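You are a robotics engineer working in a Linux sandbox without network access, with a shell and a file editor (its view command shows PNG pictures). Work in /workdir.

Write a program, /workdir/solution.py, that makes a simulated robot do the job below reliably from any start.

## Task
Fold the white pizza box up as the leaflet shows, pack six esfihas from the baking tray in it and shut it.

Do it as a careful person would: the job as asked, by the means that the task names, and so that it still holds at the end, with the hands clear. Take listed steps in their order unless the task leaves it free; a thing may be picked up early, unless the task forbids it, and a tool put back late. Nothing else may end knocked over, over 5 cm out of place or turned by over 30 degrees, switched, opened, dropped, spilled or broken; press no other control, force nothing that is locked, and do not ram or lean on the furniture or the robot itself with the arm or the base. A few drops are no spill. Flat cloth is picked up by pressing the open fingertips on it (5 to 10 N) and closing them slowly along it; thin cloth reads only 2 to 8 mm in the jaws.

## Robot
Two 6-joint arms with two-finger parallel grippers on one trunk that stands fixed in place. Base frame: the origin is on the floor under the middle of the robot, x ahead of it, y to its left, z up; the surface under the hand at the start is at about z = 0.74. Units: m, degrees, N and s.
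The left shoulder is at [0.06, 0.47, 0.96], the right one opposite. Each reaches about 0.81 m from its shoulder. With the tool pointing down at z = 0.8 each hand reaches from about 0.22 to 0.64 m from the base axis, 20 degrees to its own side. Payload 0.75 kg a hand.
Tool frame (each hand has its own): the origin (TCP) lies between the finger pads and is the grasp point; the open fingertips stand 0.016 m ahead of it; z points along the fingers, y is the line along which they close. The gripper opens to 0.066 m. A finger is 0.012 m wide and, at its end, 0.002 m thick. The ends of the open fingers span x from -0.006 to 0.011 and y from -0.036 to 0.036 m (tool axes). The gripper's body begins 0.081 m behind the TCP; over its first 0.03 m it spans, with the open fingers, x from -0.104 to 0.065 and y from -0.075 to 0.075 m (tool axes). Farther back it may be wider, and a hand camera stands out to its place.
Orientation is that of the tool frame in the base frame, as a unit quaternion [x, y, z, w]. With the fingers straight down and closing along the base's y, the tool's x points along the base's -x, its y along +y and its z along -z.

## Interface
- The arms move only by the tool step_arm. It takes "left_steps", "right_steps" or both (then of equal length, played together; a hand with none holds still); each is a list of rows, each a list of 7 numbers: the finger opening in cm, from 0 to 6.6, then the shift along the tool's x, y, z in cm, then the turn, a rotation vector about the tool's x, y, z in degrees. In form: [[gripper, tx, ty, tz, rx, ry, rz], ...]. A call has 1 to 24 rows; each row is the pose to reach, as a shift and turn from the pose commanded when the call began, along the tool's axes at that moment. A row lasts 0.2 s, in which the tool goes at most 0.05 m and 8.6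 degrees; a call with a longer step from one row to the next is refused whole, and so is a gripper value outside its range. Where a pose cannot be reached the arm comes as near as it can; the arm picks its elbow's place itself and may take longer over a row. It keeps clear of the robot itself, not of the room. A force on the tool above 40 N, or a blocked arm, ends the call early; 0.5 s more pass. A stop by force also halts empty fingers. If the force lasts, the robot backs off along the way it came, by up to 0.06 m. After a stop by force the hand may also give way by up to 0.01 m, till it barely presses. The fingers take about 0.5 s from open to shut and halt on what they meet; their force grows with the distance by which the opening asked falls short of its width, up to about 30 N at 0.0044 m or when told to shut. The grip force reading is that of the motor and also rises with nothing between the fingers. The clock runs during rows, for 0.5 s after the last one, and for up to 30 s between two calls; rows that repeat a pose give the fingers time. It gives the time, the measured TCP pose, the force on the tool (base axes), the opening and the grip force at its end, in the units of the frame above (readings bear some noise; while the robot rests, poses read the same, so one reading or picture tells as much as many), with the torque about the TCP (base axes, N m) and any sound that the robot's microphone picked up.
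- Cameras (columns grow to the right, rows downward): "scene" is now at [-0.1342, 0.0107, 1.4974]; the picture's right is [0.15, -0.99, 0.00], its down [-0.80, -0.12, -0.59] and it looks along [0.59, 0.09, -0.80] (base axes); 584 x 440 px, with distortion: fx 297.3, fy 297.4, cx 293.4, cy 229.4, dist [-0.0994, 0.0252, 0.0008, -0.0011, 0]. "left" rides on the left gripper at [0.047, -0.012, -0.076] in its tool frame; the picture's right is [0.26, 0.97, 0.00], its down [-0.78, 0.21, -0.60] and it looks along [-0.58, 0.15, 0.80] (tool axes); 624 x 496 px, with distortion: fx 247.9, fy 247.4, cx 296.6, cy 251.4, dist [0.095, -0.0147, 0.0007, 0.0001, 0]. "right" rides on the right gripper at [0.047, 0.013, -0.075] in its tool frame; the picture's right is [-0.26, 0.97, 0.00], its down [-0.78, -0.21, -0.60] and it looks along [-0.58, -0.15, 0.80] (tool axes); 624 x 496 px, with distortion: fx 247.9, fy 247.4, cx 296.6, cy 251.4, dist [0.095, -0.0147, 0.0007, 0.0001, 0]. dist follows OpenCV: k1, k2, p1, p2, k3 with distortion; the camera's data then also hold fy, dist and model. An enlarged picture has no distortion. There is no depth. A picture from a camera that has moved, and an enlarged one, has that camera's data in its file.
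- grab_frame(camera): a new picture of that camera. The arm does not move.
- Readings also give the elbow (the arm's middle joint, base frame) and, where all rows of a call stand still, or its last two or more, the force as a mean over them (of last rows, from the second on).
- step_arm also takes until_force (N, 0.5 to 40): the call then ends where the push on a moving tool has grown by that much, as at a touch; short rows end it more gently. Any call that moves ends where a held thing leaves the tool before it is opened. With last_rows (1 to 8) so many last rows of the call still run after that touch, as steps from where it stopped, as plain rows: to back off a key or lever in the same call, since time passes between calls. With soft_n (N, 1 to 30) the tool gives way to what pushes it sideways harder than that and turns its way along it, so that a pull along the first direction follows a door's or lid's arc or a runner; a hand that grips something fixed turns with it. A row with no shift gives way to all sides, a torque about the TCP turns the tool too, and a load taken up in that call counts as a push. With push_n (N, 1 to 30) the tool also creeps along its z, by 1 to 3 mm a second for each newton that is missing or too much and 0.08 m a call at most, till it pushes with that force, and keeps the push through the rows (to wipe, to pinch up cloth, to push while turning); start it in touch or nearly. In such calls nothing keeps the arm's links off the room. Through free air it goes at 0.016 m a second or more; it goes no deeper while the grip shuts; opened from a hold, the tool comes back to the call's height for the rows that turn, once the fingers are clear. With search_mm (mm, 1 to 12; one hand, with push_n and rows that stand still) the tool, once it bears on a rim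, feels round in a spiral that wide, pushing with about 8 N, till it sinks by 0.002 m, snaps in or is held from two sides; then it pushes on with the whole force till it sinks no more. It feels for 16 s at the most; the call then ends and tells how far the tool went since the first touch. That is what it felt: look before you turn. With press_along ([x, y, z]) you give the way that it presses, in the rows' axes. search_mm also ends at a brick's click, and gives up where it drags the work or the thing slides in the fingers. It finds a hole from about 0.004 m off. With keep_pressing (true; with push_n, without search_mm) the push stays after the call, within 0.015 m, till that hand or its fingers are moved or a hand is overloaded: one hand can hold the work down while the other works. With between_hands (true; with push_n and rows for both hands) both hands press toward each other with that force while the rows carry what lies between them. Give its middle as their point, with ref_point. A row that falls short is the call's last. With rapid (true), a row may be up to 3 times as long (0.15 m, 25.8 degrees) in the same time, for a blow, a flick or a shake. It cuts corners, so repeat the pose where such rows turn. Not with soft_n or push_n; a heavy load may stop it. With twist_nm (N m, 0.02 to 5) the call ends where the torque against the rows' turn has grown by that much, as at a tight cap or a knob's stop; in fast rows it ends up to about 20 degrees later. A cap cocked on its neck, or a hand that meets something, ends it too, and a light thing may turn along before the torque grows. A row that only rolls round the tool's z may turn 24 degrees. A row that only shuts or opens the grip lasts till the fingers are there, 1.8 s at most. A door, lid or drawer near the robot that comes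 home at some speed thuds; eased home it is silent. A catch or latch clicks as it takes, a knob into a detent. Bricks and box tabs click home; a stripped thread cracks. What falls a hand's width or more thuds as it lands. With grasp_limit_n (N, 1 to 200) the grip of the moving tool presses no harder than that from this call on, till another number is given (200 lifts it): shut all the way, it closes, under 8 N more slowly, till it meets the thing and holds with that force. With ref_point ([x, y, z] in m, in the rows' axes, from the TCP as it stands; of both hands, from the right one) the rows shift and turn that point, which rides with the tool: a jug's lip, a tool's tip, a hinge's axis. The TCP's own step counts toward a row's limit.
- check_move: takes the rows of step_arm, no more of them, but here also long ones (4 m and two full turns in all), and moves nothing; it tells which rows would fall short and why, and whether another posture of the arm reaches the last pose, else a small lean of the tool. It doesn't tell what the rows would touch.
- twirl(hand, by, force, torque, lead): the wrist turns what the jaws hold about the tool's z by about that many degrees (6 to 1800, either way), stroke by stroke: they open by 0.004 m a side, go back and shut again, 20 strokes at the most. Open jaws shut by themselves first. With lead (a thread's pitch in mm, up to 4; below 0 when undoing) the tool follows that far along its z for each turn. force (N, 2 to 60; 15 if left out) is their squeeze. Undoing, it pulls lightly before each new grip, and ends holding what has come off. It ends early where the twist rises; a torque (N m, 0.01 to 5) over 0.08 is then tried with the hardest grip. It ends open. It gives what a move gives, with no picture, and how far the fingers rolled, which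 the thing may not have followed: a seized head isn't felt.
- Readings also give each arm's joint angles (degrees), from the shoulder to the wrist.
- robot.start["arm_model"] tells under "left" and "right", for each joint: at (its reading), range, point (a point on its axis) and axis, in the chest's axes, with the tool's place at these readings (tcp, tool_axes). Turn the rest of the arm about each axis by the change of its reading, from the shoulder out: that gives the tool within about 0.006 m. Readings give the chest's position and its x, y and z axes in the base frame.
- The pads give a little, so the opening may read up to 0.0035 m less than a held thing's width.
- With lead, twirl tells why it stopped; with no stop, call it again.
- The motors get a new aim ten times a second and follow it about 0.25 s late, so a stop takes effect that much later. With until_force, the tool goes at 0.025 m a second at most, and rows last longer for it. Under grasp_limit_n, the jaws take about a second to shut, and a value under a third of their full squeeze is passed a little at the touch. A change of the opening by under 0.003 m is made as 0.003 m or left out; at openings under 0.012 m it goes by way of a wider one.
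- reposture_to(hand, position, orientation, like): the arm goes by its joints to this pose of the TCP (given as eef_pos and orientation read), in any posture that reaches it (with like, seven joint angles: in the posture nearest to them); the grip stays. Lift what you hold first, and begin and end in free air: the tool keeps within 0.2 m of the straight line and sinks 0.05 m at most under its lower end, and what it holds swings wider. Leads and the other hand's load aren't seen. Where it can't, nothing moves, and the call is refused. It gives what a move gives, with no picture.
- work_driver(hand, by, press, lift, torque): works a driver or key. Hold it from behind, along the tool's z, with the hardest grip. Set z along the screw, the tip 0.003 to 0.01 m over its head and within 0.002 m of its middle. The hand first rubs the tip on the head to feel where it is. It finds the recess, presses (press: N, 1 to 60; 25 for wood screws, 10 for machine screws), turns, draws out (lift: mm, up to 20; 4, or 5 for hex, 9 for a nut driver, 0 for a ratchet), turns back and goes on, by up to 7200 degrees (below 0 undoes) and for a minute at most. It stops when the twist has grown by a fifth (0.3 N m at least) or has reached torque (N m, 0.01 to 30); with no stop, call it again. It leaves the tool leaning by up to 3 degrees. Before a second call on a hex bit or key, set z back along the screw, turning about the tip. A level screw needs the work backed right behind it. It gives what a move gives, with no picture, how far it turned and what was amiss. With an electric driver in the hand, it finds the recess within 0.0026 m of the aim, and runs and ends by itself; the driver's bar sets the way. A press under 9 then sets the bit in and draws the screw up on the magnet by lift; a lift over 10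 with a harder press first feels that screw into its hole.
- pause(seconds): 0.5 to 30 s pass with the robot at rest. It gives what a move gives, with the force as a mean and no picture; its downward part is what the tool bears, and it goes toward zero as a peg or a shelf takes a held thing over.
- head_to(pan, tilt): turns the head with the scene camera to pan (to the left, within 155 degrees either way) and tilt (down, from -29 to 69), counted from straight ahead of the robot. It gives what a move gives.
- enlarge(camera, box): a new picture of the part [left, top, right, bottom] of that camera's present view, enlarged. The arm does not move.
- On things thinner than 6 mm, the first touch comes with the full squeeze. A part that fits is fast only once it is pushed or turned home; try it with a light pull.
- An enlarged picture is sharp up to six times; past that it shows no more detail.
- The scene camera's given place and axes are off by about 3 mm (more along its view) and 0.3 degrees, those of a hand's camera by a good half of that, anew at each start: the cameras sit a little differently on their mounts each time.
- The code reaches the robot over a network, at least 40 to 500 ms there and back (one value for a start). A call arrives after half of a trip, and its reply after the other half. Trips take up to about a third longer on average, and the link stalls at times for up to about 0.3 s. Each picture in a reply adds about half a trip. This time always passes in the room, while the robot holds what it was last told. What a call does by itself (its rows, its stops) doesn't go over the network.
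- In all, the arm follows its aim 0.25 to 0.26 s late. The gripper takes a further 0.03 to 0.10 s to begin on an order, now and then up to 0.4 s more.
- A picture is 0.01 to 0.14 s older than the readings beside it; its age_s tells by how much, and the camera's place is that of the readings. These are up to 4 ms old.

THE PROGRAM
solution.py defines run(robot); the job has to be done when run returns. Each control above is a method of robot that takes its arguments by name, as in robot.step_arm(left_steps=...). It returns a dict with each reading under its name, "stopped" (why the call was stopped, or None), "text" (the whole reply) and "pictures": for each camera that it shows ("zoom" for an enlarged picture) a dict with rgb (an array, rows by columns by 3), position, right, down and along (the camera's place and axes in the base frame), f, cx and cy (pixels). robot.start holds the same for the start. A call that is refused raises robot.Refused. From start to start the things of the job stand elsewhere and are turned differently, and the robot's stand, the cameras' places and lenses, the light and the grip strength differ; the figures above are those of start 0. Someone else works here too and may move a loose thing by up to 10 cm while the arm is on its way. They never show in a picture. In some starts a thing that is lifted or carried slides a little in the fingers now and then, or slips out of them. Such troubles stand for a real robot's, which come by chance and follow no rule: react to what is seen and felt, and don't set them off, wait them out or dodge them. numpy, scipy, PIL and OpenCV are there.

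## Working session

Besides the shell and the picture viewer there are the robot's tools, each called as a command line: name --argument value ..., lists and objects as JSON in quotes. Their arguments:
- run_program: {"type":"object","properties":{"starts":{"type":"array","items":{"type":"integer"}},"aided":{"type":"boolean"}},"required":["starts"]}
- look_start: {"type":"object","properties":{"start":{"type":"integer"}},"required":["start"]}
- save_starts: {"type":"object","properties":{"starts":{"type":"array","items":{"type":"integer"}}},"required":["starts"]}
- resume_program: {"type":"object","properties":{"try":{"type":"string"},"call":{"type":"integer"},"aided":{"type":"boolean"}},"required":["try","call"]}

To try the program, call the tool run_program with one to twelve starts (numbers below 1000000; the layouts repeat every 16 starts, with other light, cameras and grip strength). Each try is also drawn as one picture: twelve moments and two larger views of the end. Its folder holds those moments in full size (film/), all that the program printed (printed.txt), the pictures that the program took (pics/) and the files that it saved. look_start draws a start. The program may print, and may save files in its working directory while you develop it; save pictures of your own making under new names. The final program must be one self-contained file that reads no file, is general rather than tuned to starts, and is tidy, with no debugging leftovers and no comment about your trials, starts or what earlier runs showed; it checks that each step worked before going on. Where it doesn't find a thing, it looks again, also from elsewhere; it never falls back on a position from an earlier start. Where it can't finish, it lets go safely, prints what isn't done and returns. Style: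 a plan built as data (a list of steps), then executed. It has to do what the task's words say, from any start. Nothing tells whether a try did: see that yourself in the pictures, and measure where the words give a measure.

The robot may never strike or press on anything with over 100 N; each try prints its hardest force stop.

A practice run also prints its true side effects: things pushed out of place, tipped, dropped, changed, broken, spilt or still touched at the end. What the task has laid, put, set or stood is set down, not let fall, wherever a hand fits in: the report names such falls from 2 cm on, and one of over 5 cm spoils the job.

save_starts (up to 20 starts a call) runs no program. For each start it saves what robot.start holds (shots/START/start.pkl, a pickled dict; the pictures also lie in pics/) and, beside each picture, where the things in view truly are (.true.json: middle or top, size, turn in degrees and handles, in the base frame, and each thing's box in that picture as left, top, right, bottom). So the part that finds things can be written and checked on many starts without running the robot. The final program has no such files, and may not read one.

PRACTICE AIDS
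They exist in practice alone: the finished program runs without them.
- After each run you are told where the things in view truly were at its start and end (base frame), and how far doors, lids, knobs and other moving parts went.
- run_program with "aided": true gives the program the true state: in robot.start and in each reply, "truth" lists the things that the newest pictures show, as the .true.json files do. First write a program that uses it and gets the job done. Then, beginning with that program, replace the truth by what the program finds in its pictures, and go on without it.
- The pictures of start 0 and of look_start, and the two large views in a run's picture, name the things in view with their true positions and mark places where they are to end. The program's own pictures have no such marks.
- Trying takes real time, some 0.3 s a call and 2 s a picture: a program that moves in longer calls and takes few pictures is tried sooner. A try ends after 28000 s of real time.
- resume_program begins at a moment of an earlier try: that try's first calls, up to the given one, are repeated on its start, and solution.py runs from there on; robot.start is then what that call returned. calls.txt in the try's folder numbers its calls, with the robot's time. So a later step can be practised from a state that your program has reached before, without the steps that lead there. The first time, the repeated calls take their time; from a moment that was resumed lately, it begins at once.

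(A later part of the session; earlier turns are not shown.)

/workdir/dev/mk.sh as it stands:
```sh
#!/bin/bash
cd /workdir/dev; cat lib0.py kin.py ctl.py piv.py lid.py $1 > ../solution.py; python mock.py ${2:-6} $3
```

```bash
cd /workdir/src; cat i_pack.py z_debug.py; cat mk.sh t4.sh t4.py t7.py mock.py
```

```text
# ---------------------------------------------------------------- packing and shutting

SLOTS = np.array([(-50, 63), (28, 63), (-28, 3), (50, 3), (-50, -57), (28, -57)], float)  # from the lid's end
STEEPEST = 28  # the tilt beyond which the hand's camera would meet a wall


def round_esfiha(arm, point, tilt, height, grip=None):
    """The pose with the pads over an esfiha at this point, and the fingertips that high above the table."""
    pose = arm.slanted(np.r_[point[:2], TABLE + height + 4 * cs(tilt)[1]], tilt)
    return arm.slanted(pose.point + 8 * pose.axes[:, 2] * [1, 1, 0], tilt, grip)


def least_tilt(arm, points):
    """The least tilt with which an arm reaches esfihas at all these points, if it does."""
    for tilt in range(4, STEEPEST + 1, 4):
        poses = [round_esfiha(arm, point, tilt, height) for point in points for height in (0, 70)]
        if arm.margin(*stack(poses), PLANAR) > (0 if tilt == STEEPEST else 4):
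            return tilt


def on_wall_top(cell, tilt):
    return cell.right.slanted(cell.box.to_world((0, -98, 49)), tilt)


def behind_lid(box, back, lid, distance=None, off=3):
    """The pose with both fingertips on the lid's outside, or that far off it, for these angles of its creases."""
    along, (cos, sin) = cs(back + lid), cs(np.interp(back + lid, (90, 180), (50, 38)))
    distance = distance or np.interp(back + lid, (90, 150), (185, 125))
    v, z = (WALL_V, CARD / 2) + BACK * cs(back) + distance * along + off * along[::-1] * [1, -1]
    return Pose(box.to_world((0, v, max(z, 8))), box.axes @ frame((0, -sin, -cos), np.array([1.0, 0, 0])), 50)


def lid_sweep(box):
    """Poses that get under the lid's end, swing it up and bring it down till the flap is over the front wall."""
    back, lid = min(87, box['back wall'] - 3), min(56, box['lid'])
    entry = [behind_lid(box, back, lid, distance, 14) for distance in (235, 192)]
    return ([entry[0].above(100)] + entry
            + [behind_lid(box, angle, lid, off=np.interp(angle, (10, 36), (12, 3))) for angle in steps(back, 90, 11)]
            + [behind_lid(box, 90, angle) for angle in steps(lid, 66, 10)])


def station_room(cell, places, slots):
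    """The room at these places for shutting the box, and for the right hand to reach these slots."""
    poses = ([on_wall_top(cell, 42).above(60), on_wall_top(cell, 29)]
             + [round_esfiha(cell.right, cell.box.to_world((*slot, 0)), STEEPEST, 0) for slot in slots])
    skew = abs(bearing(places[:, :2] - SHOULDER['right'][:2]) - 90 - places[:, 2])
    return np.min([cell.margins(cell.right, poses, PLANAR, places), cell.room.for_box(cell.box, places, rises=True),
                   cell.room_for([lid_sweep(cell.box) + [behind_lid(cell.box, 90, 92)]], places), (30 - skew) / 2], 0)


def require_station(cell):
    """Have the box where the right hand reaches all slots or, with the tray in the way, at least the nearest."""
    if station_room(cell, cell.here(), SLOTS)[0] < 1:
        slots = SLOTS if station_room(cell, cell.free_places(), SLOTS).max() > 5 else SLOTS[-2:-1]
        cell.require(lambda places: station_room(cell, places, slots))


def measure_right(cell):
    require_station(cell)
    cell.left.park()
    cell.measure(cell.right, 6)
    cell.right.measured = True


def astray(esfiha):
    return np.linalg.norm(SLOTS - esfiha, axis=1).min() > 14


def holds(count):
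    """A test for that many esfihas in their slots; all six may also lie elsewhere, apart and off the walls."""
    def test(cell):
        spread = (len(cell.packed) == len(SLOTS) and abs(np.array(cell.packed) - (0, 4)).max() < 70
                  and not cKDTree(cell.packed).query_pairs(50))
        return spread or sum(not astray(esfiha) for esfiha in cell.packed) >= count
    return test


def next_carry(cell):
    """The arm, esfiha, slot and tilt for the next carry. Slots beyond the right hand are filled by the left."""
    box = cell.box
    outside = sorted(map(box.to_box, cell.esfihas_outside(cell.overview())), key=lambda e: -e[1])
    sources = [e for e in cell.packed if astray(e)] + [e[:2] for e in outside]
    for slot, arm in product(SLOTS, (cell.right, cell.left)):
        nearer = [e for e in cell.packed if e[1] < slot[1] - 30 and arm is cell.left]
        for source in sources + nearer * (not least_tilt(cell.right, [box.to_world((*slot, 0))])):
            ends = [box.to_world((*point, 14)) for point in (source, slot)]
            if all(e is source or np.linalg.norm(e - slot) > 53 for e in cell.packed) and least_tilt(arm, ends):
                return arm, ends[0], slot, least_tilt(arm, ends)
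    raise Retry('no esfiha is seen within reach')


def come_down(arm, pose):
    """Lower the fingers, or what they hold, lightly on the surface under this pose."""
    arm.path([pose.above(25)])
    arm.settle()
    arm.path([pose.above(10)], step=5)
    expect(arm.pose().point[2] < pose.point[2] + 16, 'something is in the way')
    arm.move(pose.point - 4 * UP, 0.5, step=4)
    arm.goal = Pose(np.r_[pose.point[:2], arm.pose().point[2]], pose.axes)


def carrying(cell, arm, start, end, tilt):
    """Poses between two points, low over the tray and the base and higher over the walls."""
    points = np.linspace(start, end, int(np.linalg.norm(end - start) / 20) + 2)
    from_wall = abs((abs(cell.box.to_box(points)[:, :2]) - (SIDE_U, EAR_V)).max(1))
    return [round_esfiha(arm, point, tilt, height)
            for point, height in zip(points, np.interp(from_wall, (50, 80), (58, 34)))]


def pack_esfiha(cell):
    """Take one esfiha gently by its rim and set it down in its slot."""
    require_station(cell)
    arm, source, slot, tilt = next_carry(cell)
    arm.go(round_esfiha(arm, source, tilt, 75, OPEN), PLANAR)
    seen = [e for e in find_esfihas(arm.view(), source, 70) if np.linalg.norm(e - source) < 25]
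    expect(seen, 'the esfiha has moved')
    source = seen[0]
    come_down(arm, round_esfiha(arm, source, tilt, 4))
    arm.path([arm.goal.above(2)])
    arm.fingers(0, grasp_limit_n=3.5)
    expect(42 < arm.width < 58, 'the esfiha is not in the fingers')
    way = carrying(cell, arm, source, cell.box.to_world((*slot, 14)), tilt)
    arm.path(way, step=25)
    expect(arm.width > 35, 'the esfiha has slipped out')
    if cell.confirm(arm):
        come_down(arm, round_esfiha(arm, cell.box.to_world((*slot, 14)), tilt, 4))
    else:
        arm.path([pose.above(25) for pose in way[::-1]], step=25)
        come_down(arm, round_esfiha(arm, source, tilt, 4))
    arm.fingers(64)
    arm.path([arm.goal.above(75)], grasp_limit_n=200)


def shut_lid(cell):
    """The left hand swings the lid shut; the right holds the box and guides the flap in with its fingers' edge."""
    left, right = cell.left, cell.right
    cell.require(lambda places: station_room(cell, places, []))
    left.go(lid_sweep(cell.box)[0], cell.choose([cell.box], lid_sweep)[1])
    right.go(on_wall_top(cell, 30).above(60), PLANAR)
    expect(cell.confirm(right), 'the box has moved')
    right.fingers(0)
    box, inward = cell.box, cell.box.axes[:, 1]
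    higher = right.touch(on_wall_top(cell, 42), 2)
    expect(abs(higher) < 6, 'the right hand has missed the wall top')
    right.path([right.goal], inward - 10 * UP)
    cell.focus = Crease(cell, 'near side', -20, 1)
    cell.outcomes = [{'back wall': 88, 'lid': 93, 'flap': 86}, {'back wall': 48, 'lid': 47}]
    sweep = lid_sweep(box)
    left.path(sweep, step=15)
    right.path([on_wall_top(cell, 29).above(higher)], 2 * inward - 12 * UP)
    left.path([behind_lid(box, 90, angle) for angle in (72, 78, 84, 88)], 2, step=6)
    right.move(right.goal.point + 15 * UP - 10 * inward)
    right.move(right.goal.point + 25 * UP - 110 * inward, step=30)
    if left.pose().point[2] < TABLE + 64:
        left.path([behind_lid(box, 90, 92)], 9)
        left.path([left.goal.above(100)])
    else:
        left.path(sweep[:2:-1][:8], step=15)


# ================= debug harness (not part of the final program)
import pickle, time, os, glob, traceback, sys, builtins
np.set_printoptions(suppress=True, precision=1, linewidth=200)
CFG = dict(stop=None, cheat=True, only_survey=False)
exec(open('/workdir/src/cfg.py').read())
LOG = open('log.txt', 'w', buffering=1)
def log(*a): builtins.print(*a, file=LOG)
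print = log
AB = {n: ''.join(w[0] for w in n.split()) for n in NAMES}; AB.update({'far wing': 'fW', 'near wing': 'nW'})
def fmt(v, n=0): return ' '.join('%.*f' % (n, x) for x in v)
TRUE = {'angles': {}, 'place': None, 'tilt': 0, 'fresh': set(), 'es': []}
OFF = np.zeros(3)
def read_truth(reply):
    TRUE['fresh'] = set(); es = []
    for t in reply.get('truth') or []:
        n = t['name'].replace('white pizza box', '').strip().replace('left', 'near').replace('right', 'far').replace('lid wing', 'wing').replace('lid flap', 'flap')
        if n == '': TRUE['place'] = np.array([t['centre'][0] * 1000, t['centre'][1] * 1000, t['yaw']]) + OFF; TRUE['tilt'] = t.get('tilt', 0); TRUE['fresh'].add('base')
        elif n in NAMES and 'now' in t: TRUE['angles'][n] = t['now']; TRUE['fresh'].add(n)
        elif n == 'esfiha': es.append(np.array(t['centre']) * 1000 + OFF * [1, 1, 0])
    if es: TRUE['es'] = es
class Spy:
    def __init__(s, robot): s.r = robot; s.start = robot.start; s.Refused = robot.Refused; s.n = 0; s.cell = None; s.last = {}; s.pics = 0; s.reply = robot.start; read_truth(robot.start)
    def __getattr__(s, name):
        def f(**k):
            r = getattr(s.r, name)(**k); s.n += 1; read_truth(r); c = s.cell
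            if name in ('grab_frame', 'enlarge'): s.pics += 1; s.pic = r['pictures'][k['camera'] if name == 'grab_frame' else 'zoom']; return r
            s.reply = r
            ch = ' '.join('%s=%.0f' % (AB[n], a) for n, a in TRUE['angles'].items() if abs(a - s.last.get(n, 0)) > 1.2)
            s.last.update({n: a for n, a in TRUE['angles'].items() if abs(a - s.last.get(n, 0)) > 1.2})
            if name == 'step_arm' and c and c.box:
                h = 'left' if 'left_steps' in k else 'right'; arm = getattr(c, h); c.reply = r; p = arm.pose().point
                b = Box(TRUE['place']) if TRUE['place'] is not None else c.box
                who = [x.name for x in traceback.extract_stack()[:-1] if x.name not in ('send', 'call', 'path', 'move')][-1]
                ex = [l for l in r['text'].split('\n') if not l.startswith(('clock', 'left_', 'right_', 'chest', 'head', 'stops so far', 'left joints allow', 'right joints allow'))]
                if who != 'swing_to' or ex or ch: log('   %d %s %s @ %s e %s F %s g %.1f %.0fN %s box %s %s %s' % (s.n, who, h[0], fmt(b.to_box(p)), fmt((p - arm.goal.point) @ b.axes), fmt(r[h + '_force']), arm.width, r[h + '_gripper_force'], ch, fmt(b.place), TRUE['tilt'] or '', str(ex)[:130] if ex else ''))
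            elif r.get('stopped') or ch: log('   %d %s %s %s' % (s.n, name, r.get('stopped') or '', ch))
            return r
        return f
def true_box(box):
    b = box.bent(TRUE['angles']) if TRUE['angles'] else box.copy()
    if TRUE['place'] is not None and 'base' in TRUE['fresh']: b.place = np.where(abs(b.place - TRUE['place']) > [4, 4, 1.5], TRUE['place'], b.place)
    return b
SEEN = []
def compare(cell, tag, prior, outcomes):
    expected = {n for o in outcomes for n in o}
    spy, b = cell.robot, cell.box
    bad = {n: (b[n], TRUE['angles'][n]) for n in TRUE['fresh'] if n != 'base' and abs(b[n] - TRUE['angles'][n]) > (2 if n in ('lid', 'back wall') else 3.5)}
    d = b.place - TRUE['place'] if 'base' in TRUE['fresh'] else np.zeros(3)
    log(' %s %d pic %d t %.0f place %s d %s' % (tag, spy.n, spy.pics, spy.reply['clock'], fmt(b.place), fmt(d, 1)), ' '.join('%s=%.0f' % (AB[n], b[n]) for n in NAMES if n in expected), 'packed %s' % np.round(cell.packed).tolist() if cell.packed and tag == 'LOOK' else '', 'BAD ' + ' '.join('%s %.0f/%.0f' % (AB[n], *v) for n, v in bad.items()) if bad else '')
    SEEN.append(dict(tag=tag, n=spy.n, pic=spy.pics, joints=cell.left.joints(), error=cell.left.error.copy(), prior=(prior.place, prior.angles), outcomes=outcomes, est=(b.place.copy(), b.angles.copy()), true=(TRUE['place'], dict(TRUE['angles']), set(TRUE['fresh']))))
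    if CFG['cheat']:
        for n, v in bad.items():
            if abs(v[0] - v[1]) > 6: b[n] = v[1]
def wrap(cls, name):
    old = getattr(cls, name)
    def deco(f): setattr(cls, name, lambda *a, **k: f(old, *a, **k))
    return deco
@wrap(Cell, 'look')
def _(old, cell):
    prior, outcomes = cell.box.copy(), cell.outcomes
    old(cell); compare(cell, 'LOOK', prior, outcomes)
    if cell.packed: log('  true es', [np.round(cell.box.to_box(e)).tolist() for e in TRUE['es']])
    if TRUE['place'] is not None:
        st = dict(off=OFF, place=cell.box.place, angles=cell.box.angles, el=cell.left.error, er=cell.right.error, stage=STATE.get('stage', 0), room_file=STATE['room'], extra={k: v for k, v in cell.__dict__.items() if k in ('packed', 'clicks', 'locked')}, mr=cell.right.measured, title=PLAN[STATE.get('stage', 0)].title)
        pickle.dump(st, open('/workdir/state2/%.2f_%.4f.pkl' % (cell.robot.reply['clock'], cell.robot.reply['left_eef_pos'][0]), 'wb'))
@wrap(Cell, 'approach')
def _(old, cell, crease, hover, posture, outcomes):
    prior = cell.box.copy(); old(cell, crease, hover, posture, outcomes); compare(cell, 'hover %s %s %+d %+d' % (AB[crease.name], fmt(crease.spot[:2]), crease.sign, posture), prior, [])
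@wrap(Cell, 'confirm')
def _(old, cell, arm):
    prior = cell.box.copy(); ok = old(cell, arm)
    if not ok or arm.side == 'right' or cell.right.measured: compare(cell, 'confirm %s %s' % (arm.side, ok), prior, [])
    return ok
@wrap(Cell, 'overview')
def _(old, cell):
    v = old(cell); pickle.dump(cell.robot.pic, open('overview%d.pkl' % cell.robot.n, 'wb')); return v
@wrap(Cell, 'measure')
def _(old, cell, arm, count):
    vs = old(cell, arm, count); log('MEASURED', arm.side, arm.error, 'box', cell.box.place, TRUE['place'])
    if arm.side == 'left' and TRUE['place'] is not None: OFF[:] += cell.box.place - TRUE['place']; TRUE['place'] = cell.box.place.copy()
    STATE['room'] = '/workdir/state2/room_%d.bin' % (abs(hash(cell.box.place.tobytes())) % 10 ** 9); pickle.dump(cell.room.__dict__, open(STATE['room'], 'wb'))
    return vs
STATE = {}; T0 = time.time()
VIEWS = []
@wrap(Arm, 'view')
def _(old, arm):
    v = old(arm); b = arm.cell.box
    VIEWS.append(dict(pic=arm.cell.robot.pics, n=arm.cell.robot.n, side=arm.side, joints=v.joints, error=arm.error.copy(), place=b.place.copy(), angles=b.angles.copy(), true=(TRUE['place'], dict(TRUE['angles']), set(TRUE['fresh']), list(TRUE['es'])))); return v
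_attempt, _work, _move_box, _Cell = attempt, work, move_box, Cell
def attempt(cell, step):
    log('STEP', step.move.__name__, *step.arguments[:1], 'call', cell.robot.n, 'real %.0f' % (time.time() - T0))
    if CFG['stop'] and CFG['stop'] in step.move.__name__ + ' ' + str(step.arguments[:1]): raise SystemExit
    return _attempt(cell, step)
def move_box(cell, *a): log(' MOVE'); return _move_box(cell, *a)
def work(cell, stage): STATE['stage'] = PLAN.index(stage); return _work(cell, stage)
def resume(spy):
    r = spy.start; f = min(glob.glob('/workdir/state2/*.pkl'), key=lambda f: abs(np.array(f[16:-4].split('_'), float) - [r['clock'], r['left_eef_pos'][0]]) @ [1, 100])
    st = pickle.load(open(f, 'rb')); OFF[:] = st['off']; read_truth(r); cell = spy.cell = _Cell(spy); cell.room.__dict__ = pickle.load(open(st['room_file'], 'rb')); STATE['room'] = st['room_file']
    cell.left.error, cell.right.error, cell.left.measured, cell.right.measured = st['el'], st['er'], True, st.get('mr', False); cell.box = true_box(Box(st['place'], st['angles'])); cell.__dict__.update(st['extra'])
    for arm in (cell.left, cell.right): arm.goal = arm.pose()
    log('RESUMED', f, r['clock'], cell.box.place, cell.box.angles)
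    if 'resume' in CFG: return CFG['resume'](cell)
    for stage in PLAN[st['stage'] + ('title' not in st):]:
        if not work(cell, stage): log('GAVE UP', stage.title); break
_run = run
def run(robot):
    global Cell
    spy, t0, end = Spy(robot), time.time(), 'done'
    def Cell(r): spy.cell = _Cell(r); return spy.cell
    try:
        if robot.start['clock'] > 0: resume(spy)
        elif CFG['only_survey']: Cell(spy).survey()
        else: _run(spy)
    except SystemExit: end = 'stopped'
    except Exception as e: log(traceback.format_exc()); end = repr(e)[:150]
    pickle.dump(SEEN, open('seen.pkl', 'wb')); pickle.dump(VIEWS, open('views.pkl', 'wb')); b = spy.cell.box
    builtins.print(end, 'calls', spy.n, 'real %.0f' % (time.time() - t0), ' '.join('%s=%.0f' % (AB[n], a) for n, a in (TRUE['angles'].items() or zip(NAMES, b.angles)) if abs(a) > 3))
    if not CFG.get('keep_view'): robot.head_to(pan=150, tilt=-25); robot.grab_frame(camera='scene')
#!/bin/bash
# mk.sh [extra files]: builds solution.py from the parts, plus extras (debug)
cd /workdir/src; cat [a-r]_*.py "$@" > ../solution.py; python -c "compile(open('../solution.py').read(),'s','exec')"
cd /workdir/src; a=("$@"); h=$(( (${#a[@]}+1)/2 )); OMP_NUM_THREADS=1 python t4.py "${a[@]:0:h}" > /tmp/o1 2>&1 & OMP_NUM_THREADS=1 python t4.py "${a[@]:h}" > /tmp/o2 2>&1; wait; cat /tmp/o1 /tmp/o2 | uniq -c | sed -E 's/( ->\([^)]*\))\1+/\1*/g' | cut -c5-620
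"""Offline planner test: moves succeed, looks give the nominal outcome."""
exec(open('/workdir/src/t2.py').read())
def trial(n):
    global next_carry,find_esfihas,expect
    r=Robot(n); cell=Cell(r); T=[t for t in truth0(n)['things']]; b=[t for t in T if t['name']=='white pizza box'][0]
    view=View(pickle.load(open('/workdir/over/%d.pkl'%n,'rb'))); cell.box=Box((b['centre'][0]*1000,b['centre'][1]*1000,b['yaw']))
    es=[e for e in FE(view,(450,-120),330) if abs(cell.box.to_box(e)[:2]).max()>110]; cell.room.survey(view,cell.box,es); cell.left.measured=True; cell.clicks=2
    out=[]; last=[cell.box.place.copy()]
    def look():
        if abs(cell.box.place-last[0]).max()>1: out.append('->(%.0f,%.0f,%.0f)'%tuple(cell.box.place)); last[0]=cell.box.place.copy()
        cell.box=cell.box.bent(cell.outcomes[0] if cell.outcomes else {}); cell.focus=None; cell.outcomes=[]
    ch=cell.choose
    def choose(o,p):
        c,post=ch(o,p); out.append('%s%+.0f'%(''.join(w[0] for w in getattr(c,'name','SHUT').split()),cell.margins(cell.left,p(c),post,cell.here())[0])); return c,post
    def nc(cell):
        global SRC
        a,s,slot,t=NC(cell); out.append('%s%d'%(a.side[0].upper(),t)); SRC=s
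        k=[i for i,e in enumerate(es) if np.linalg.norm(e-s)<5]
        if k: del es[k[0]]
        else: out[-1]+='*'; cell.packed=[e for e in cell.packed if np.linalg.norm(e-cell.box.to_box(s)[:2])>5]
        cell.packed.append(slot.copy()); return a,s,slot,t
    def expect(h,o):
        if not h and o not in ('the esfiha is not in the fingers','the esfiha has slipped out'): raise Retry(o)
    next_carry=nc; find_esfihas=lambda *a:[SRC]
    cell.look=look; cell.confirm=lambda a:True; cell.choose=choose; cell.overview=lambda:None; cell.esfihas_outside=lambda v:es
    def measure(arm,count):
        out.append('views %d'%len([c for spot in product((-90, 90), (-120, 120, 320), [0]) for c in arm.viewpoints(cell.box.to_world(spot), 230, (-25, 0, 20, 40))]))
    cell.measure=measure
    Arm.settle=lambda s:0; Arm.view=lambda s:0
    def touch(s,pose,push): s.path([pose]); return 0
    Arm.touch=touch
    for stage in PLAN[1:]:
        if not work(cell,stage): out.append('GIVEUP %s'%stage.title); break
        out.append('|')
    print(n,' '.join(out),r.n); return cell
NC,FE=next_carry,find_esfihas
if __name__=='__main__':
    for n in map(int,sys.argv[1:]): trial(n)
exec(open('/workdir/src/t2.py').read())
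def rundir(r): return glob.glob('/workdir/runs/%s*'%r)[0]
def pics(r): return [f for f in sorted(glob.glob(rundir(r)+'/pics/*.png'),key=lambda f:int(f.split('/')[-1].split('_')[0])) if '/000_' not in f]
CELL=Cell(Robot(0))
def get_view(r,rec,error=None):
    v=View(load(pics(r)[rec['pic']-1])); v.joints=rec['joints']; arm=getattr(CELL,rec.get('side','left')); arm.error=(rec['error'] if error is None else error).copy(); v.eye,v.axes=arm.camera(v,arm.error); return v
def views(r): return pickle.load(open(rundir(r)+'/views.pkl','rb'))
def seen(r): return pickle.load(open(rundir(r)+'/seen.pkl','rb'))
AB = {n: ''.join(w[0] for w in n.split()) for n in NAMES}; AB.update({'far wing': 'fW', 'near wing': 'nW'})
def tbox(rec):
    b=Box(rec['est'][0],rec['est'][1]).bent(rec['true'][1]); b.place=rec['true'][0].copy(); return b
def errs(b,rec,tol=3.5):
    return ' '.join('%s %.0f/%.0f'%(AB[n],b[n],rec['true'][1][n]) for n in NAMES if n in rec['true'][2] and n!='base' and abs(b[n]-rec['true'][1][n])>(2 if n in('lid','back wall') else tol))
def show(items,path='/tmp/a.png',c=4,truth=True):
    ims=[]
    for r,pic in items:
        rec=[x for x in seen(r) if x['pic']==pic][-1]; v=get_view(r,rec); b=Box(*rec['est']); t=refine([v],tbox(rec),np.full(len(NAMES),.01),(5,3,2))
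        for box,tag in ((b,'est'),(t,'true'))[:1+truth]:
            im=draw(v,box); cv2.putText(im,'%s %d %s %.2f %s'%(r[4:],pic,tag,agreement([v],box),errs(box,rec)),(5,18),0,.55,(255,255,0),2); ims.append(im)
    montage(ims,c,path)
def relook(r,only=None,verbose=True):
    V={x['pic']:x for x in views(r)}; out=[]; last=0
    for rec in seen(r):
        ps=[p for p in range(rec['pic']-1,rec['pic']+1) if p>last and p in V][-(2 if rec['expected'] else 1):]; last=rec['pic']
        if rec['tag']!='LOOK' or only and rec['pic'] not in only: continue
        vs=[get_view(r,V[p]) for p in ps]; t=time.time(); b=locate(vs,Box(*rec['prior']),rec['expected'] and rec['worked'],rec['expected'])
        e=errs(b,rec) if b else 'NONE'
        if verbose and (e or only): print(r,ps,rec['worked'],'%.1fs'%(time.time()-t),b and '%.2f'%agreement(vs,b),b and b.place-rec['true'][0],e)
        out.append((rec,b,vs))
    return out
"""Dry run: arms follow exactly; pictures are the start pictures."""
import sys,pickle,numpy as np,os
from scipy.spatial.transform import Rotation as Rot
G={}; exec(compile(open('/workdir/solution.py').read(),'/workdir/solution.py','exec'),G)
class Robot:
    class Refused(Exception): pass
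    def __init__(s,n):
        s.start=pickle.load(open('/workdir/shots/%d/start.pkl'%n,'rb')); s.s=dict(s.start); s.n=0; s.cmd={}; s.q={}; s.pics=0
    def set(s,h,p,R,like,g=None):
        c=[G['inverse'](h,p*1000,R,k) for k in (1,-1)]; q=min(c,key=lambda q:np.abs(q-like).sum()); s.cmd[h]=(p,R); s.q[h]=q
        q=q+G['sag_and_friction'](h,q)[0]; p,R=G['forward'](h,q)[:2]
        s.s=dict(s.s); s.s[h+'_eef_pos']=(p/1000).tolist(); s.s[h+'_orientation']=Rot.from_matrix(R).as_quat().tolist(); s.s[h+'_joint angles']=np.insert(q,2,0).tolist(); s.s['clock']+=1; s.s[h+'_gripper_force']=5
        if g is not None: s.s[h+'_gripper_width']=g
    def reposture_to(s,hand,position,orientation,like): s.n+=1; s.set(hand,np.array(position),Rot.from_quat(orientation).as_matrix(),np.delete(like,2)); return s.s
    def step_arm(s,**k):
        s.n+=1
        for h in('left','right'):
            if h+'_steps' in k:
                rows=np.array(k[h+'_steps']); assert len(rows)<=24; p,R=s.cmd.get(h) or (np.array(s.s[h+'_eef_pos']),Rot.from_quat(s.s[h+'_orientation']).as_matrix()); q=np.delete(s.s[h+'_joint angles'],2); last=np.zeros(7)
                for r in rows:
                    assert np.linalg.norm(r[1:4]-last[1:4])<5 and np.degrees((Rot.from_rotvec(r[4:],degrees=True).inv()*Rot.from_rotvec(last[4:],degrees=True)).magnitude())<8.6,'long row'
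                    last=r
                    s.set(h,p+R@r[1:4]/100,R@Rot.from_rotvec(np.radians(r[4:])).as_matrix(),q,r[0]/100); q=s.q[h]
        return s.s
    def grab_frame(s,camera): s.pics+=1; return s.start
    def pause(s,seconds): return s.s
    def head_to(s,pan,tilt): return s.s
if __name__=='__main__':
    r=Robot(int(sys.argv[1])); os.chdir('/tmp'); G['run'](r); print('calls',r.n)
```

```bash
cd /workdir/src; cat t2.py t0.py; ./mk.sh z_debug.py; time bash t4.sh 6 7
```

```text
exec(open('/workdir/src/t0.py').read())
src=open('/workdir/src/mock.py').read().replace("G={}; exec(compile(open('/workdir/solution.py').read(),'/workdir/solution.py','exec'),G)","G=globals()").split("if __name__")[0]; exec(src)
import sys,glob,json,time,pickle
for f in sorted(glob.glob('/workdir/src/[a-r]_*.py')): exec(compile(open(f).read(),f,'exec'))
from PIL import Image
np.set_printoptions(suppress=True,precision=1,linewidth=200)
def load(path):
    p=json.load(open(path.replace('.png','.json'))); p['rgb']=np.array(Image.open(path).convert('RGB')); return p
def draw(view,box,k=1):
    im=cv2.resize(np.clip(view.rgb*220,0,255).astype(np.uint8),None,fx=k,fy=k,interpolation=cv2.INTER_CUBIC); e=expected_edges(view,box); _,st,hid=edge_evidence(view,e,1.5)
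    for p,s,h in zip(e.pixels,st.max(1),hid): cv2.circle(im,tuple(np.round(((p+.5)*k-.5)*16).astype(int)),14,(0,255,0) if s>0.12 else (0,80,255) if h else (255,0,0),-1,cv2.LINE_AA,4)
    return im
def montage(ims,c,path='/tmp/a.png'):
    h=max(i.shape[0] for i in ims); w=max(i.shape[1] for i in ims); W=np.zeros((h*-(-len(ims)//c),w*c,3),np.uint8)
    for i,m in enumerate(ims): W[i//c*h:i//c*h+m.shape[0],i%c*w:i%c*w+m.shape[1]]=m
    Image.fromarray(W).save(path)
def truth0(n): return json.load(open('/workdir/shots/%d/pics/000_scene.true.json'%n))
  1 6 fbe-1 ->(390,140,15) fs+13 fs+13 fs+9 fs+15 ->(420,160,0) nbe+11 ns+9 ns+13 ->(460,220,15) ns+12 ns+11 | nfe+14 nbe+17 ->(330,220,0) ffe+12 fbe+31 | fw+3 ->(310,400,0) fw+12 fw+15 fw+12 fw+24 | ->(370,400,0) bw+15 | ->(290,400,-5) fw+10 fw+10 ->(290,400,-35) nw+21 nw+17 ->(310,380,-10) f+12 | ->(360,140,-15) views 43 R16 L4* R16 L4* R16 L4* R16 L4* R16 R24 | S+16 | 516
  9 again: no esfiha is seen within reach
  1 7 ffe+8 nfe+2 ->(360,340,15) fs+13 fs+13 fs+12 fs+10 ns+10 ->(400,340,15) ns+12 ->(420,320,25) ns+13 ns+19 | nfe+26 ->(420,320,0) nbe+12 ffe+10 fbe+13 | fw+12 ->(370,440,0) fw+12 fw+15 fw+18 fw+28 | bw+17 | ->(280,420,-10) fw+10 fw+14 ->(280,420,-35) nw+22 nw+18 ->(330,420,0) f+13 | ->(340,200,0) views 30 L4 L28 L12 L28 R28 GIVEUP pack six esfihas 421
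real	0m37.960s
user	1m2.010s
sys	0m10.350s
```

resume_program --try "085_start5" --call 459 --aided true

```text
start 5: the program ran to its end; ended at 1082 s after 90 calls; force stops 0; side effects: esfiha box on the floor; picture: runs/088_start5/film.png
truly, at the start (base frame, m): white pizza box middle [0.481, 0.239, 0.741], turned -4.0 degrees; esfiha middle [0.495, -0.109, 0.753], turned -127.0 degrees; white pizza box inside top [0.481, 0.241, 0.743], turned -4.0 degrees; esfiha middle [0.576, -0.273, 0.753], turned 123.0 degrees; esfiha middle [0.511, -0.224, 0.753], turned 23.0 degrees; esfiha middle [0.446, -0.175, 0.753], turned -77.0 degrees; esfiha middle [0.56, -0.159, 0.753], turned -27.0 degrees; esfiha middle [0.626, -0.208, 0.753], turned 73.0 degrees; white pizza box left front ear middle [0.35, 0.117, 0.741], turned to 0.0 degrees (shut 90.0, open 0.0); baking tray middle [0.536, -0.191, 0.744], turned -127.0 degrees; white pizza box wall top middle [0.471, 0.086, 0.741], turned to 0.0 degrees (shut 90.0, open 0.0); white pizza box inner wall middle [0.469, 0.062, 0.741], turned to 0.0 degrees (shut 90.0, open 0.0); white pizza box front wall middle [0.473, 0.111, 0.741], turned to -0.0 degrees (shut 90.0, open 0.0); white pizza box left side middle [0.358, 0.247, 0.741], turned to 0.0 degrees (shut 90.0, open 0.0); white pizza box right front ear middle [0.595, 0.101, 0.741], turned to 0.0 degrees (shut 90.0, open 0.0); white pizza box left back ear middle [0.366, 0.374, 0.741], turned to 0.0 degrees (shut 90.0, open 0.0)
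truly, at the end (base frame, m): esfiha middle [0.495, -0.109, 0.753], turned -127.0 degrees; esfiha middle [0.576, -0.273, 0.753], turned 123.0 degrees; esfiha middle [0.511, -0.224, 0.753], turned 23.0 degrees; esfiha middle [0.446, -0.175, 0.753], turned -77.0 degrees; esfiha middle [0.56, -0.159, 0.753], turned -27.0 degrees; esfiha middle [0.626, -0.208, 0.753], turned 73.0 degrees; leaflet middle [0.81, 0.273, 0.873], turned -78.0 degrees
truly, parts that move: white pizza box left front ear turns from 90 (shut) to 0 (open) degrees: 0 at the start, 0 to 106 on the way, 89.3 at the end; white pizza box wall top turns from 90 (shut) to 0 (open) degrees: 0 at the start, 0 to 98 on the way, 61.1 at the end; white pizza box inner wall turns from 90 (shut) to 0 (open) degrees: 0 at the start, 0 to 123.1 on the way, 88.6 at the end; white pizza box front wall turns from 90 (shut) to 0 (open) degrees: -0 at the start, -0 to 92.9 on the way, 87.2 at the end; white pizza box left side turns from 90 (shut) to 0 (open) degrees: 0 at the start, 0 to 90.1 on the way, 87.3 at the end; white pizza box right front ear turns from 90 (shut) to 0 (open) degrees: 0 at the start, 0 to 106.6 on the way, 89.3 at the end; white pizza box left back ear turns from 90 (shut) to 0 (open) degrees: 0 at the start, 0 to 85.5 on the way, 85.4 at the end; white pizza box right side turns from 90 (shut) to 0 (open) degrees: 73.6 at the start, 73.6 to 90.1 on the way, 87.3 at the end
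done calls 88 real 309 iw=89 wt=61 fw=87 nfe=89 ffe=89 ns=87 fs=87 nbe=85 fbe=85
```

```bash
cd /workdir; cat runs/088_start5/log.txt | cut -c1-200
```

```text
RESUMED /workdir/state2/800.30_0.3804.pkl 800.1 [376.2 438.8   0.4] [ 0.  46.9  4.3  4.3 -0.9  1.   0.6 75.1 76.3 85.5  1.2 73.6 73.5 84.3  0.3]
STEP fold_strip call 0 real 0
   1 reposture_to  iw=4 wt=4 fw=47 nfe=76 ffe=74 ns=75 fs=74 nbe=86 fbe=85
 confirm left False 3 pic 1 t 805 place 376 439 0 d 0.8 -0.0 -0.7   
 LOOK 7 pic 2 t 809 place 377 440 0 d 1.9 1.3 -0.6   
 hover fw 0 -106 -1 +1 9 pic 2 t 812 place 377 440 0 d 1.9 1.3 -0.6   
   10 roll_strip l @ 1 -149 55 e 1 0 2 F 1 -2 3 g 18.5 0N  box 375 439 1  
   11 roll_strip l @ 0 -150 53 e -0 0 0 F 2 -1 2 g 1.8 33N  box 375 440 1  
   12 roll_strip l @ 1 -95 67 e -1 1 -0 F 2 0 6 g 1.8 34N iw=13 wt=13 fw=91 nfe=93 ffe=94 box 375 442 0  
   13 roll_strip l @ 2 -81 54 e -0 3 -0 F -5 1 16 g 2.0 33N iw=17 wt=51 fw=93 nfe=106 ffe=107 ns=79 fs=79 box 375 442 0  
   14 roll_strip l @ 2 -69 38 e -0 1 1 F 3 1 6 g 33.0 2N wt=80 fw=88 nfe=97 ffe=97 ns=87 fs=87 box 375 442 0  
   15 roll_strip l @ 4 -73 50 e 1 -3 -1 F -5 2 11 g 31.8 0N wt=93 fw=84 nfe=89 ffe=89 ns=90 fs=90 box 375 442 0  
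   16 roll_strip l @ 4 -78 42 e 0 3 -4 F -2 6 8 g 2.0 0N iw=15 wt=94 fw=88 box 374 439 0  
   17 roll_strip l @ 2 -77 42 e -2 3 -4 F 1 -1 7 g 2.7 0N iw=13 wt=93 fw=86 box 373 438 0  
   18 roll_strip l @ 2 -91 53 e -2 4 -3 F -1 1 -0 g 50.0 0N wt=91 box 373 432 0  
   19 roll_strip l @ 3 -92 33 e -3 1 -4 F -4 4 4 g 50.3 0N  box 371 430 0  
   20 clamp_strip l @ 4 -95 34 e -1 -2 1 F 4 -4 4 g 28.0 3N iw=29 wt=98 fw=88 nfe=90 ffe=90 box 372 438 0  
   21 clamp_strip l @ 7 -95 9 e 1 -2 5 F -5 3 21 g 23.8 10N iw=62 wt=96 box 372 438 0  
   22 clamp_strip l @ 6 -91 7 e -1 2 1 F 3 -1 4 g 33.0 32N iw=67 wt=75 fw=91 ns=88 fs=88 box 371 435 0  
   23 clamp_strip l @ 6 -96 8 e 0 -1 1 F -5 2 3 g 24.0 27N iw=121 wt=31 ns=86 fs=86 box 372 435 0  
   24 clamp_strip l @ 6 -96 8 e -1 2 0 F -4 4 4 g 23.2 30N iw=123 wt=29 box 371 432 0  
   25 clamp_strip l @ 6 -97 6 e -2 -6 2 F 2 -4 18 g 23.8 15N  box 370 433 0  
   26 clamp_strip l @ 6 -97 6 e -2 -6 3 F 2 -6 14 g 24.0 11N iw=122 wt=31 box 370 433 0  
   27 clamp_strip l @ 6 -97 6 e -1 -5 2 F -6 -2 12 g 24.5 8N iw=120 wt=33 box 370 434 0  
   28 clamp_strip l @ 6 -97 6 e -1 -5 2 F -6 -3 16 g 24.5 4N  box 370 434 0  
   29 fingers l @ 6 -97 6 e -1 -5 2 F -6 -3 16 g 24.5 4N  box 370 434 0  
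   30 clamp_strip l @ 6 -92 11 e 1 -1 1 F -1 0 -4 g 34.3 1N iw=84 wt=52 fw=85 nfe=89 ffe=89 box 371 426 1 1 
   31 clamp_strip l @ 6 -89 89 e 0 1 -1 F -0 0 -5 g 35.7 6N iw=80 fw=84 box 370 424 1 6 
   33 reposture_to stopped (left hand): the held thing left the tool; the commanded pose is now the measured one iw=89 wt=61 fw=87 fs=87
again: stopped (left hand): the held thing left the tool; the commanded pose is now the measured one
   35 swing_to l @ -6 90 143 e 2 1 2 F -3 3 -0 g 66.0 0N  box 466 273 77  ['heard: thud, thud']
again: the box is not seen
again: the box is out of view
again: the box is not seen
again: the box is out of view
again: the box is out of view
again: the box is out of view
again: the box is out of view
again: the box is out of view
again: the box is out of view
again: the box is out of view
GAVE UP fold the front wall up and roll it over the ears
```

View /workdir/runs/088_start5/film.png

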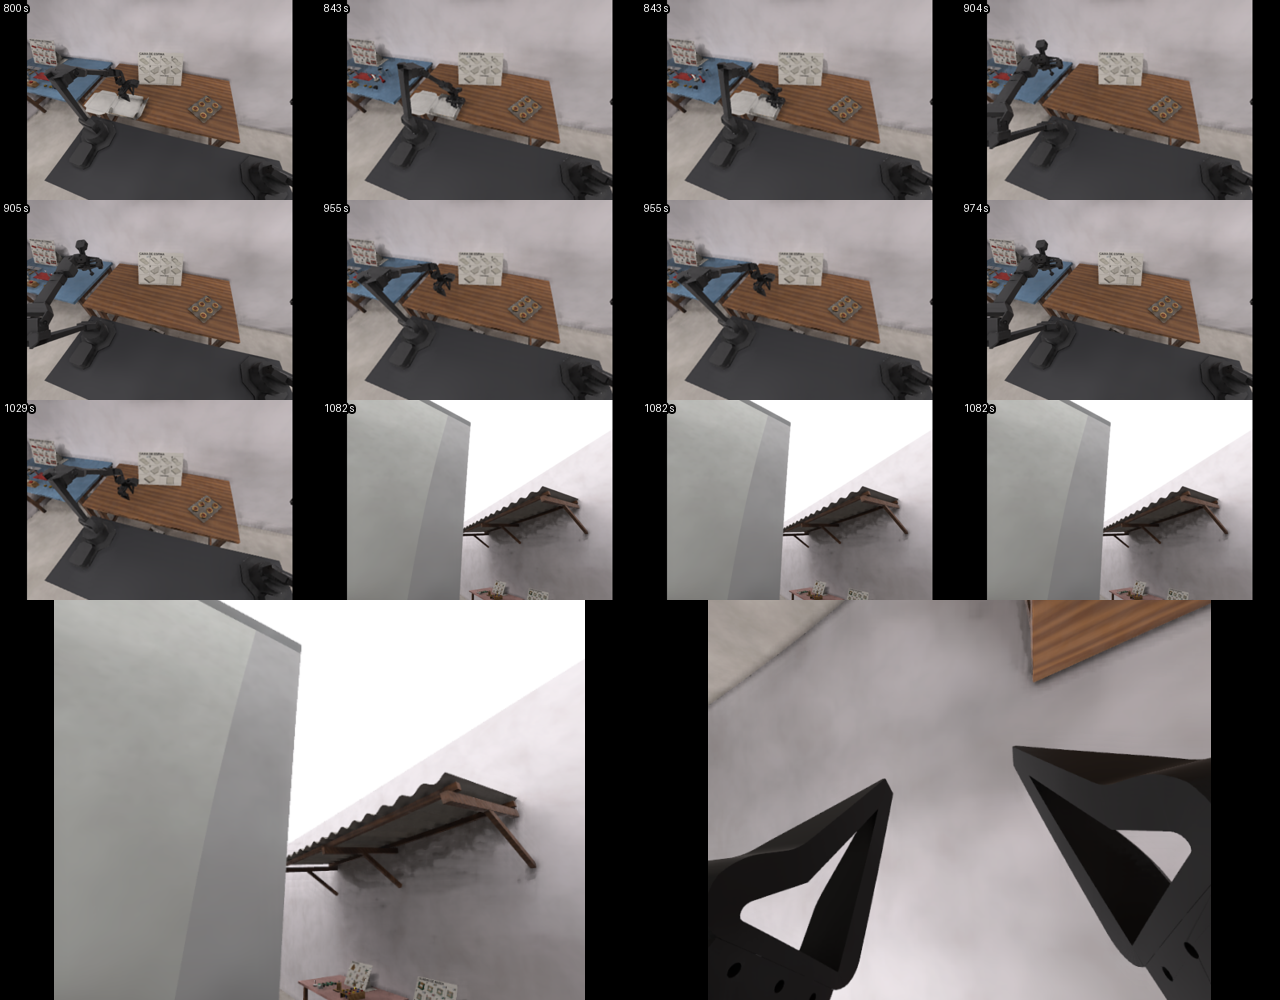

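```bash
cd /workdir; cat runs/087_start5/log.txt | cut -c1-200 | head -60; diff <(sed -n '/^def roll_strip/,$p' src_bak_0230/g_fold.py) <(sed -n '/^def roll_strip/,$p' src/g_fold.py) | head -150; ls runs/087_start5 runs/088_start5 runs/088_start5/film
```

```text
RESUMED /workdir/state2/800.30_0.3804.pkl 800.1 [376.2 438.8   0.4] [ 0.  46.9  4.3  4.3 -0.9  1.   0.6 75.1 76.3 85.5  1.2 73.6 73.5 84.3  0.3]
STEP roll_strip call 0
   1 reposture_to  iw=4 wt=4 fw=47 nfe=76 ffe=74 ns=75 fs=74 nbe=86 fbe=85
 hover fw 0 -106 -1 +1 3 pic 1 t 805 place 378 440 1 d 2.9 1.2 -0.5  
   4 roll_strip l @ 1 -148 53 e -0 1 -0 F 2 -1 2 g 17.7 0N  box 375 439 1  
   5 roll_strip l @ 1 -149 54 e 0 1 0 F -5 6 1 g 1.8 33N  box 376 439 1  
   6 roll_strip l @ 1 -96 65 e -1 1 -2 F 1 -0 4 g 1.8 33N iw=13 wt=13 fw=91 nfe=93 ffe=93 box 377 443 0  
   7 roll_strip l @ 2 -82 54 e 1 1 -0 F -5 0 15 g 1.8 33N iw=17 wt=49 fw=93 nfe=106 ffe=107 ns=78 fs=78 box 377 443 0  
   8 roll_strip l @ 2 -69 43 e 1 -2 5 F -0 2 15 g 33.5 4N wt=62 fw=92 nfe=105 ffe=105 ns=83 fs=83 box 377 443 0  
   9 roll_strip l @ 4 -69 56 e 2 -3 4 F -7 2 20 g 31.5 0N wt=68 ns=84 fs=84 box 377 443 0  
   10 roll_strip l @ 3 -86 48 e 2 3 2 F -2 6 12 g 1.5 0N wt=82 fw=86 nfe=93 ffe=93 ns=88 fs=88 box 377 452 0  
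   11 roll_strip l @ 3 -85 45 e 1 4 -2 F 2 1 8 g 2.2 0N iw=16 wt=90 fw=85 nfe=90 ffe=90 ns=89 fs=89 box 377 452 0  
   12 roll_strip l @ 3 -104 55 e -1 4 -1 F 0 3 -1 g 50.0 0N iw=13 box 375 449 0  
   13 roll_strip l @ 4 -106 34 e -0 2 -3 F -4 5 6 g 50.5 2N wt=91 box 375 449 0  
   14 clamp_strip l @ 4 -97 34 e -0 0 0 F 2 -4 6 g 32.5 1N iw=17 wt=96 fw=89 nfe=92 ffe=92 box 375 443 0  
   15 clamp_strip l @ 3 -95 31 e 1 3 3 F 3 -2 7 g 27.0 1N iw=31 wt=98 ns=90 fs=90 box 376 442 0  
   16 clamp_strip l @ 3 -95 5 e -0 -1 1 F -4 3 13 g 24.5 10N iw=62 wt=96 nfe=90 ffe=90 box 375 440 0  
   17 clamp_strip l @ 4 -94 7 e 1 2 1 F 5 -0 -0 g 28.0 7N iw=60 wt=94 fw=90 box 375 439 0  
   18 clamp_strip l @ 4 -99 7 e 1 -1 1 F -2 1 2 g 19.0 6N iw=93 wt=75 ns=88 fs=88 box 374 437 1  
   19 clamp_strip l @ 3 -103 7 e -1 2 -0 F -3 3 3 g 9.0 21N iw=109 wt=71 box 373 439 1  
   20 clamp_strip l @ 3 -103 6 e -1 0 3 F -7 2 19 g 9.2 21N  box 373 439 1  
   21 clamp_strip l @ 4 -102 5 e -0 0 4 F -10 4 26 g 9.2 21N iw=107 wt=73 box 373 438 1  
   22 clamp_strip l @ 4 -103 5 e -0 0 5 F 0 -0 5 g 9.7 7N  box 373 438 1  ['stopped in row 2 (left hand): the force on the tool passed its limit at 40 N (the readings are from after the stop); the com
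again: stopped in row 2 (left hand): the force on the tool passed its limit at 40 N (the readings are from after the stop); the commanded pose is now the measured one
   23 fingers l @ 3 -107 6 e 0 -2 1 F 1 -0 2 g 21.5 0N iw=104 wt=75 box 374 440 1  
   24 let_go l @ 5 -101 65 e 2 -1 4 F -1 0 -5 g 21.7 0N  box 374 440 1  
 LOOK 32 pic 4 t 855 place 373 443 0 d -1.3 2.8 -0.7 fw=98 BAD nfe 77/90 iw 6/103 fs 81/88 ffe 75/90 ns 75/88 wt 6/76 fw 98/90
STEP press_strip call 32
 hover fw 0 -106 +1 +1 35 pic 5 t 862 place 373 442 1 d -1.0 2.1 -0.5  
   36 press_strip l @ -2 -98 57 e -0 -1 -0 F 2 -1 3 g 40.0 0N  box 374 440 1  
   37 settle l @ -3 -96 56 e -1 1 -1 F 3 -1 -3 g 40.0 0N  box 374 440 1  
   38 settle l @ -2 -96 57 e -0 1 -0 F 4 -1 -4 g 40.0 0N  box 374 440 1  
   39 press_strip l @ -2 -95 48 e -1 2 1 F -1 2 10 g 39.8 0N iw=98 wt=80 box 374 440 1  
   40 press_strip l @ -2 -95 48 e -0 2 2 F -2 3 18 g 39.8 0N  box 374 440 1  ['heard: click, click']
   41 press_strip l @ -2 -95 47 e -0 2 2 F -2 4 22 g 39.8 0N iw=95 wt=84 box 374 440 1  
   42 press_strip l @ -2 -95 47 e -0 2 3 F -11 7 29 g 39.8 0N iw=90 wt=89 box 374 440 1 1 
   43 press_strip l @ -3 -99 97 e -1 -2 -2 F -1 0 -4 g 40.0 0N  box 374 440 1  
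 LOOK 49 pic 7 t 877 place 376 440 1 d 2.1 0.2 -0.5 fw=89 wt=88 iw=102 BAD iw 102/89
1,3c1,3
< def roll_strip(cell):
<     """Roll the inner wall over by a pinch, get one finger to each side of the double wall and clamp it."""
<     arm, start = cell.left, slopes(cell.box)
---
> def roll_strip(cell, start):
>     """Roll the inner wall over by a pinch, and get one finger to each side of the double wall."""
>     arm, wall = cell.left, min(92, 144 - cell.box['wall top'] - cell.box['inner wall'])
10c10
<             angles = start[0] + raised * (93 - start[0]), slope - cell.box['inner wall'] - 8 * raised, slope
---
>             angles = start[0] + raised * (wall - start[0]), slope - cell.box['inner wall'] - 8 * raised, slope
15c15
<                         + [c.at(-29, 46, -25, 44, INSIDE), c.at(-24, 4, 8, 30, INSIDE)])
---
>                         + [c.at(-29, 46, -25, 44, INSIDE), c.at(-24, 4, 8, 30, INSIDE)], [CAUGHT] + SPRUNG)
22,30c22,42
<     arm.path([crease.at(*pose, OUTSIDE) for pose in ((s, z - 1, 70, 8), (s - 1, z - 3, 62, 18), (s - 2, 47, 48, 28),
<                                                      (s - 2, 46, 30, 32))], 8, step=4, swing=7)
<     arm.path([crease.at(s - 2, 46, -22, 32, OUTSIDE)], 8, swing=7)
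<     expect(crease.tip(OUTSIDE)[1] < 53, 'the inner wall does not go down')
<     arm.path([crease.at(s - 2, 46, -22, 2, OUTSIDE)], 8)
<     arm.path([crease.at(s - 4, 46, 25, 2, INSIDE)], 8, swing=7)
<     arm.path([crease.at(s - 4, 46, 25, gap, INSIDE) for gap in range(8, 51, 6)], 8)
<     arm.path([crease.at(s - 4, 46, -22, 50, INSIDE)], 8, swing=7)
<     return clamp_strip(cell, crease, s - 4)
---
>     way = (s, z - 1, 70, 8), (0.7 * s - 7, z - 3, 62, 18), (0.3 * s - 17, 47, 48, 28), (-24, 45, 30, 32)
>     arm.path([crease.at(*pose, OUTSIDE) for pose in way], 10, step=4, swing=7)
>     arm.path([crease.at(-24, 45, -24, 32, OUTSIDE)], 10, swing=7)
>     expect(crease.tip(OUTSIDE)[1] < 54, 'the inner wall does not go down')
>     arm.path([crease.at(-24, 45, -24, 2, OUTSIDE)], 10)
>     arm.path([crease.at(-26, 46, 25, 2, INSIDE)], 8, swing=7)
>     arm.path([crease.at(-26, 46, 25, gap, INSIDE) for gap in range(8, 51, 6)], 8)
>     arm.path([crease.at(-26, 46, -22, 50, INSIDE)], 8, swing=7)
>     clamp_strip(cell, crease, np.array([86, 174, 188]))
> 
> 
> def curling(crease, start):
>     """Poses that curl the strip on from these slopes: one fingertip on the inner wall, the other behind the wall."""
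>     poses = []
>     for share in np.linspace(0, 1, 7):
>         wall, top, inner = start + np.minimum(1, share / np.array([0.7, 0.7, 1])) * ((90, 182, 220) - start)
>         pressing = cs(np.array([wall, top, inner, inner - 90])) @ (FRONT, TOP, 21, 1.5) + (0, CARD / 2)
>         span = cs(np.array([wall, wall - 90])) @ (32, 2.5 + 4 * (share == 0)) + (0, CARD / 2) - pressing
>         lean = max(-45, bearing(span))
>         poses.append(crease.at(*pressing, lean, span[0] / cs(lean)[0], INSIDE))
>     return poses
33,34c45,46
< def clamp_strip(cell, crease, s):
<     """From a fingertip on top of the inner wall: push that down, then squeeze it against the front wall."""
---
> def clamp_strip(cell, crease, start):
>     """Push the inner wall down with a fingertip, then squeeze it against the front wall."""
36,37c48
<     arm.path([crease.at(s, 45, -22, 6 - s, INSIDE), crease.at(-28, 38, -14, 32, INSIDE)], 7, step=4)
<     arm.path([crease.at(-24, 29, -4, 27, INSIDE)], 6, step=4)
---
>     arm.path(curling(crease, start), 7, step=4)
46,51c57,61
<     for sink, push, squeeze in ((4, 6, 14), (6, 10, 14), (7, 10, 8), (7, 10, 5)):
<         arm.path([crease.at(s, z - sink, 8, 10, INSIDE, 0)], push, grasp_limit_n=squeeze)
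<     arm.fingers(20, grasp_limit_n=200)
<     arm.fingers(40)
<     arm.move(arm.goal.point + 80 * UP)
<     return dict(zip(STRIP, (90, 73, 106)))
---
>     for squeeze in (14, 10, 7, 4):
>         arm.path([crease.at(s, z - 3, 8, 10, INSIDE, 0)], 6, grasp_limit_n=squeeze)
>     arm.fingers(20)
>     arm.path([crease.at(-18, z + 3, 4, 34, INSIDE)], grasp_limit_n=200)
>     arm.path([arm.goal.above(80)])
59c69
<         return Pose(cell.box.to_world((0, -99, z)), frame(-UP, cell.box.axes[:, 0] * crease.sign), 40)
---
>         return Pose(cell.box.to_world((0, -101, z)), frame(-UP, cell.box.axes[:, 0] * crease.sign), 40)
61c71
<     crease = cell.begin(creases(cell, 'front wall', [0]), lambda c: [at(c, 95), at(c, 44)])
---
>     crease = cell.begin(creases(cell, 'front wall', [0]), lambda c: [at(c, 95), at(c, 44)], [CAUGHT] + SPRUNG)
64c74
<     for push, z in ((3, 47), (6, 46), (10, 45), (15, 44)):
---
>     for push, z in ((3, 47), (7, 46), (13, 45)):
67,69c77,78
<     return dict(zip(STRIP, (89, 88, 92)))
< 
< 
---
>     if cell.clicks >= 2:
>         cell.box, cell.outcomes, cell.locked = cell.box.bent(LOCKED), [], True
runs/087_start5:
calls.txt
film
film.png
log.txt
pics
printed.txt
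seen.pkl
solution.py
views.pkl

runs/088_start5:
calls.txt
film
film.png
log.txt
overview45.pkl
overview60.pkl
pics
printed.txt
seen.pkl
solution.py
views.pkl

runs/088_start5/film:
00_800s.png
01_843s.png
02_843s.png
03_904s.png
04_905s.png
05_955s.png
06_955s.png
07_974s.png
08_1029s.png
09_1082s.png
10_1082s.png
11_1082s.png
```

```bash
cd /workdir; grep -n "" runs/088_start5/calls.txt | sed -n '476,494p' | cut -c1-900; sed -n '1,3p' runs/088_start5/calls.txt | cut -c1-300; wc -l runs/088_start5/calls.txt
```

```text
476:476 828.4 s step_arm
477:477 830.8 s step_arm
478:478 833.1 s step_arm
479:479 835.5 s step_arm
480:480 838.7 s step_arm
481:481 840.9 s step_arm
482:482 842.8 s step_arm
483:483 844.2 s step_arm
484:484 845.2 s step_arm
485:485 846.4 s step_arm
486:486 847.4 s step_arm
487:487 848.5 s step_arm
488:488 849.4 s step_arm
489:489 850.9 s step_arm
490:490 853.1 s step_arm
491:491 854.2 s step_arm
492:492 856.1 s reposture_to
493:493 857.7 s reposture_to
494:494 858.7 s step_arm
1 2.1 s reposture_to
2 4.1 s reposture_to
3 5.3 s head_to
549 runs/088_start5/calls.txt
```

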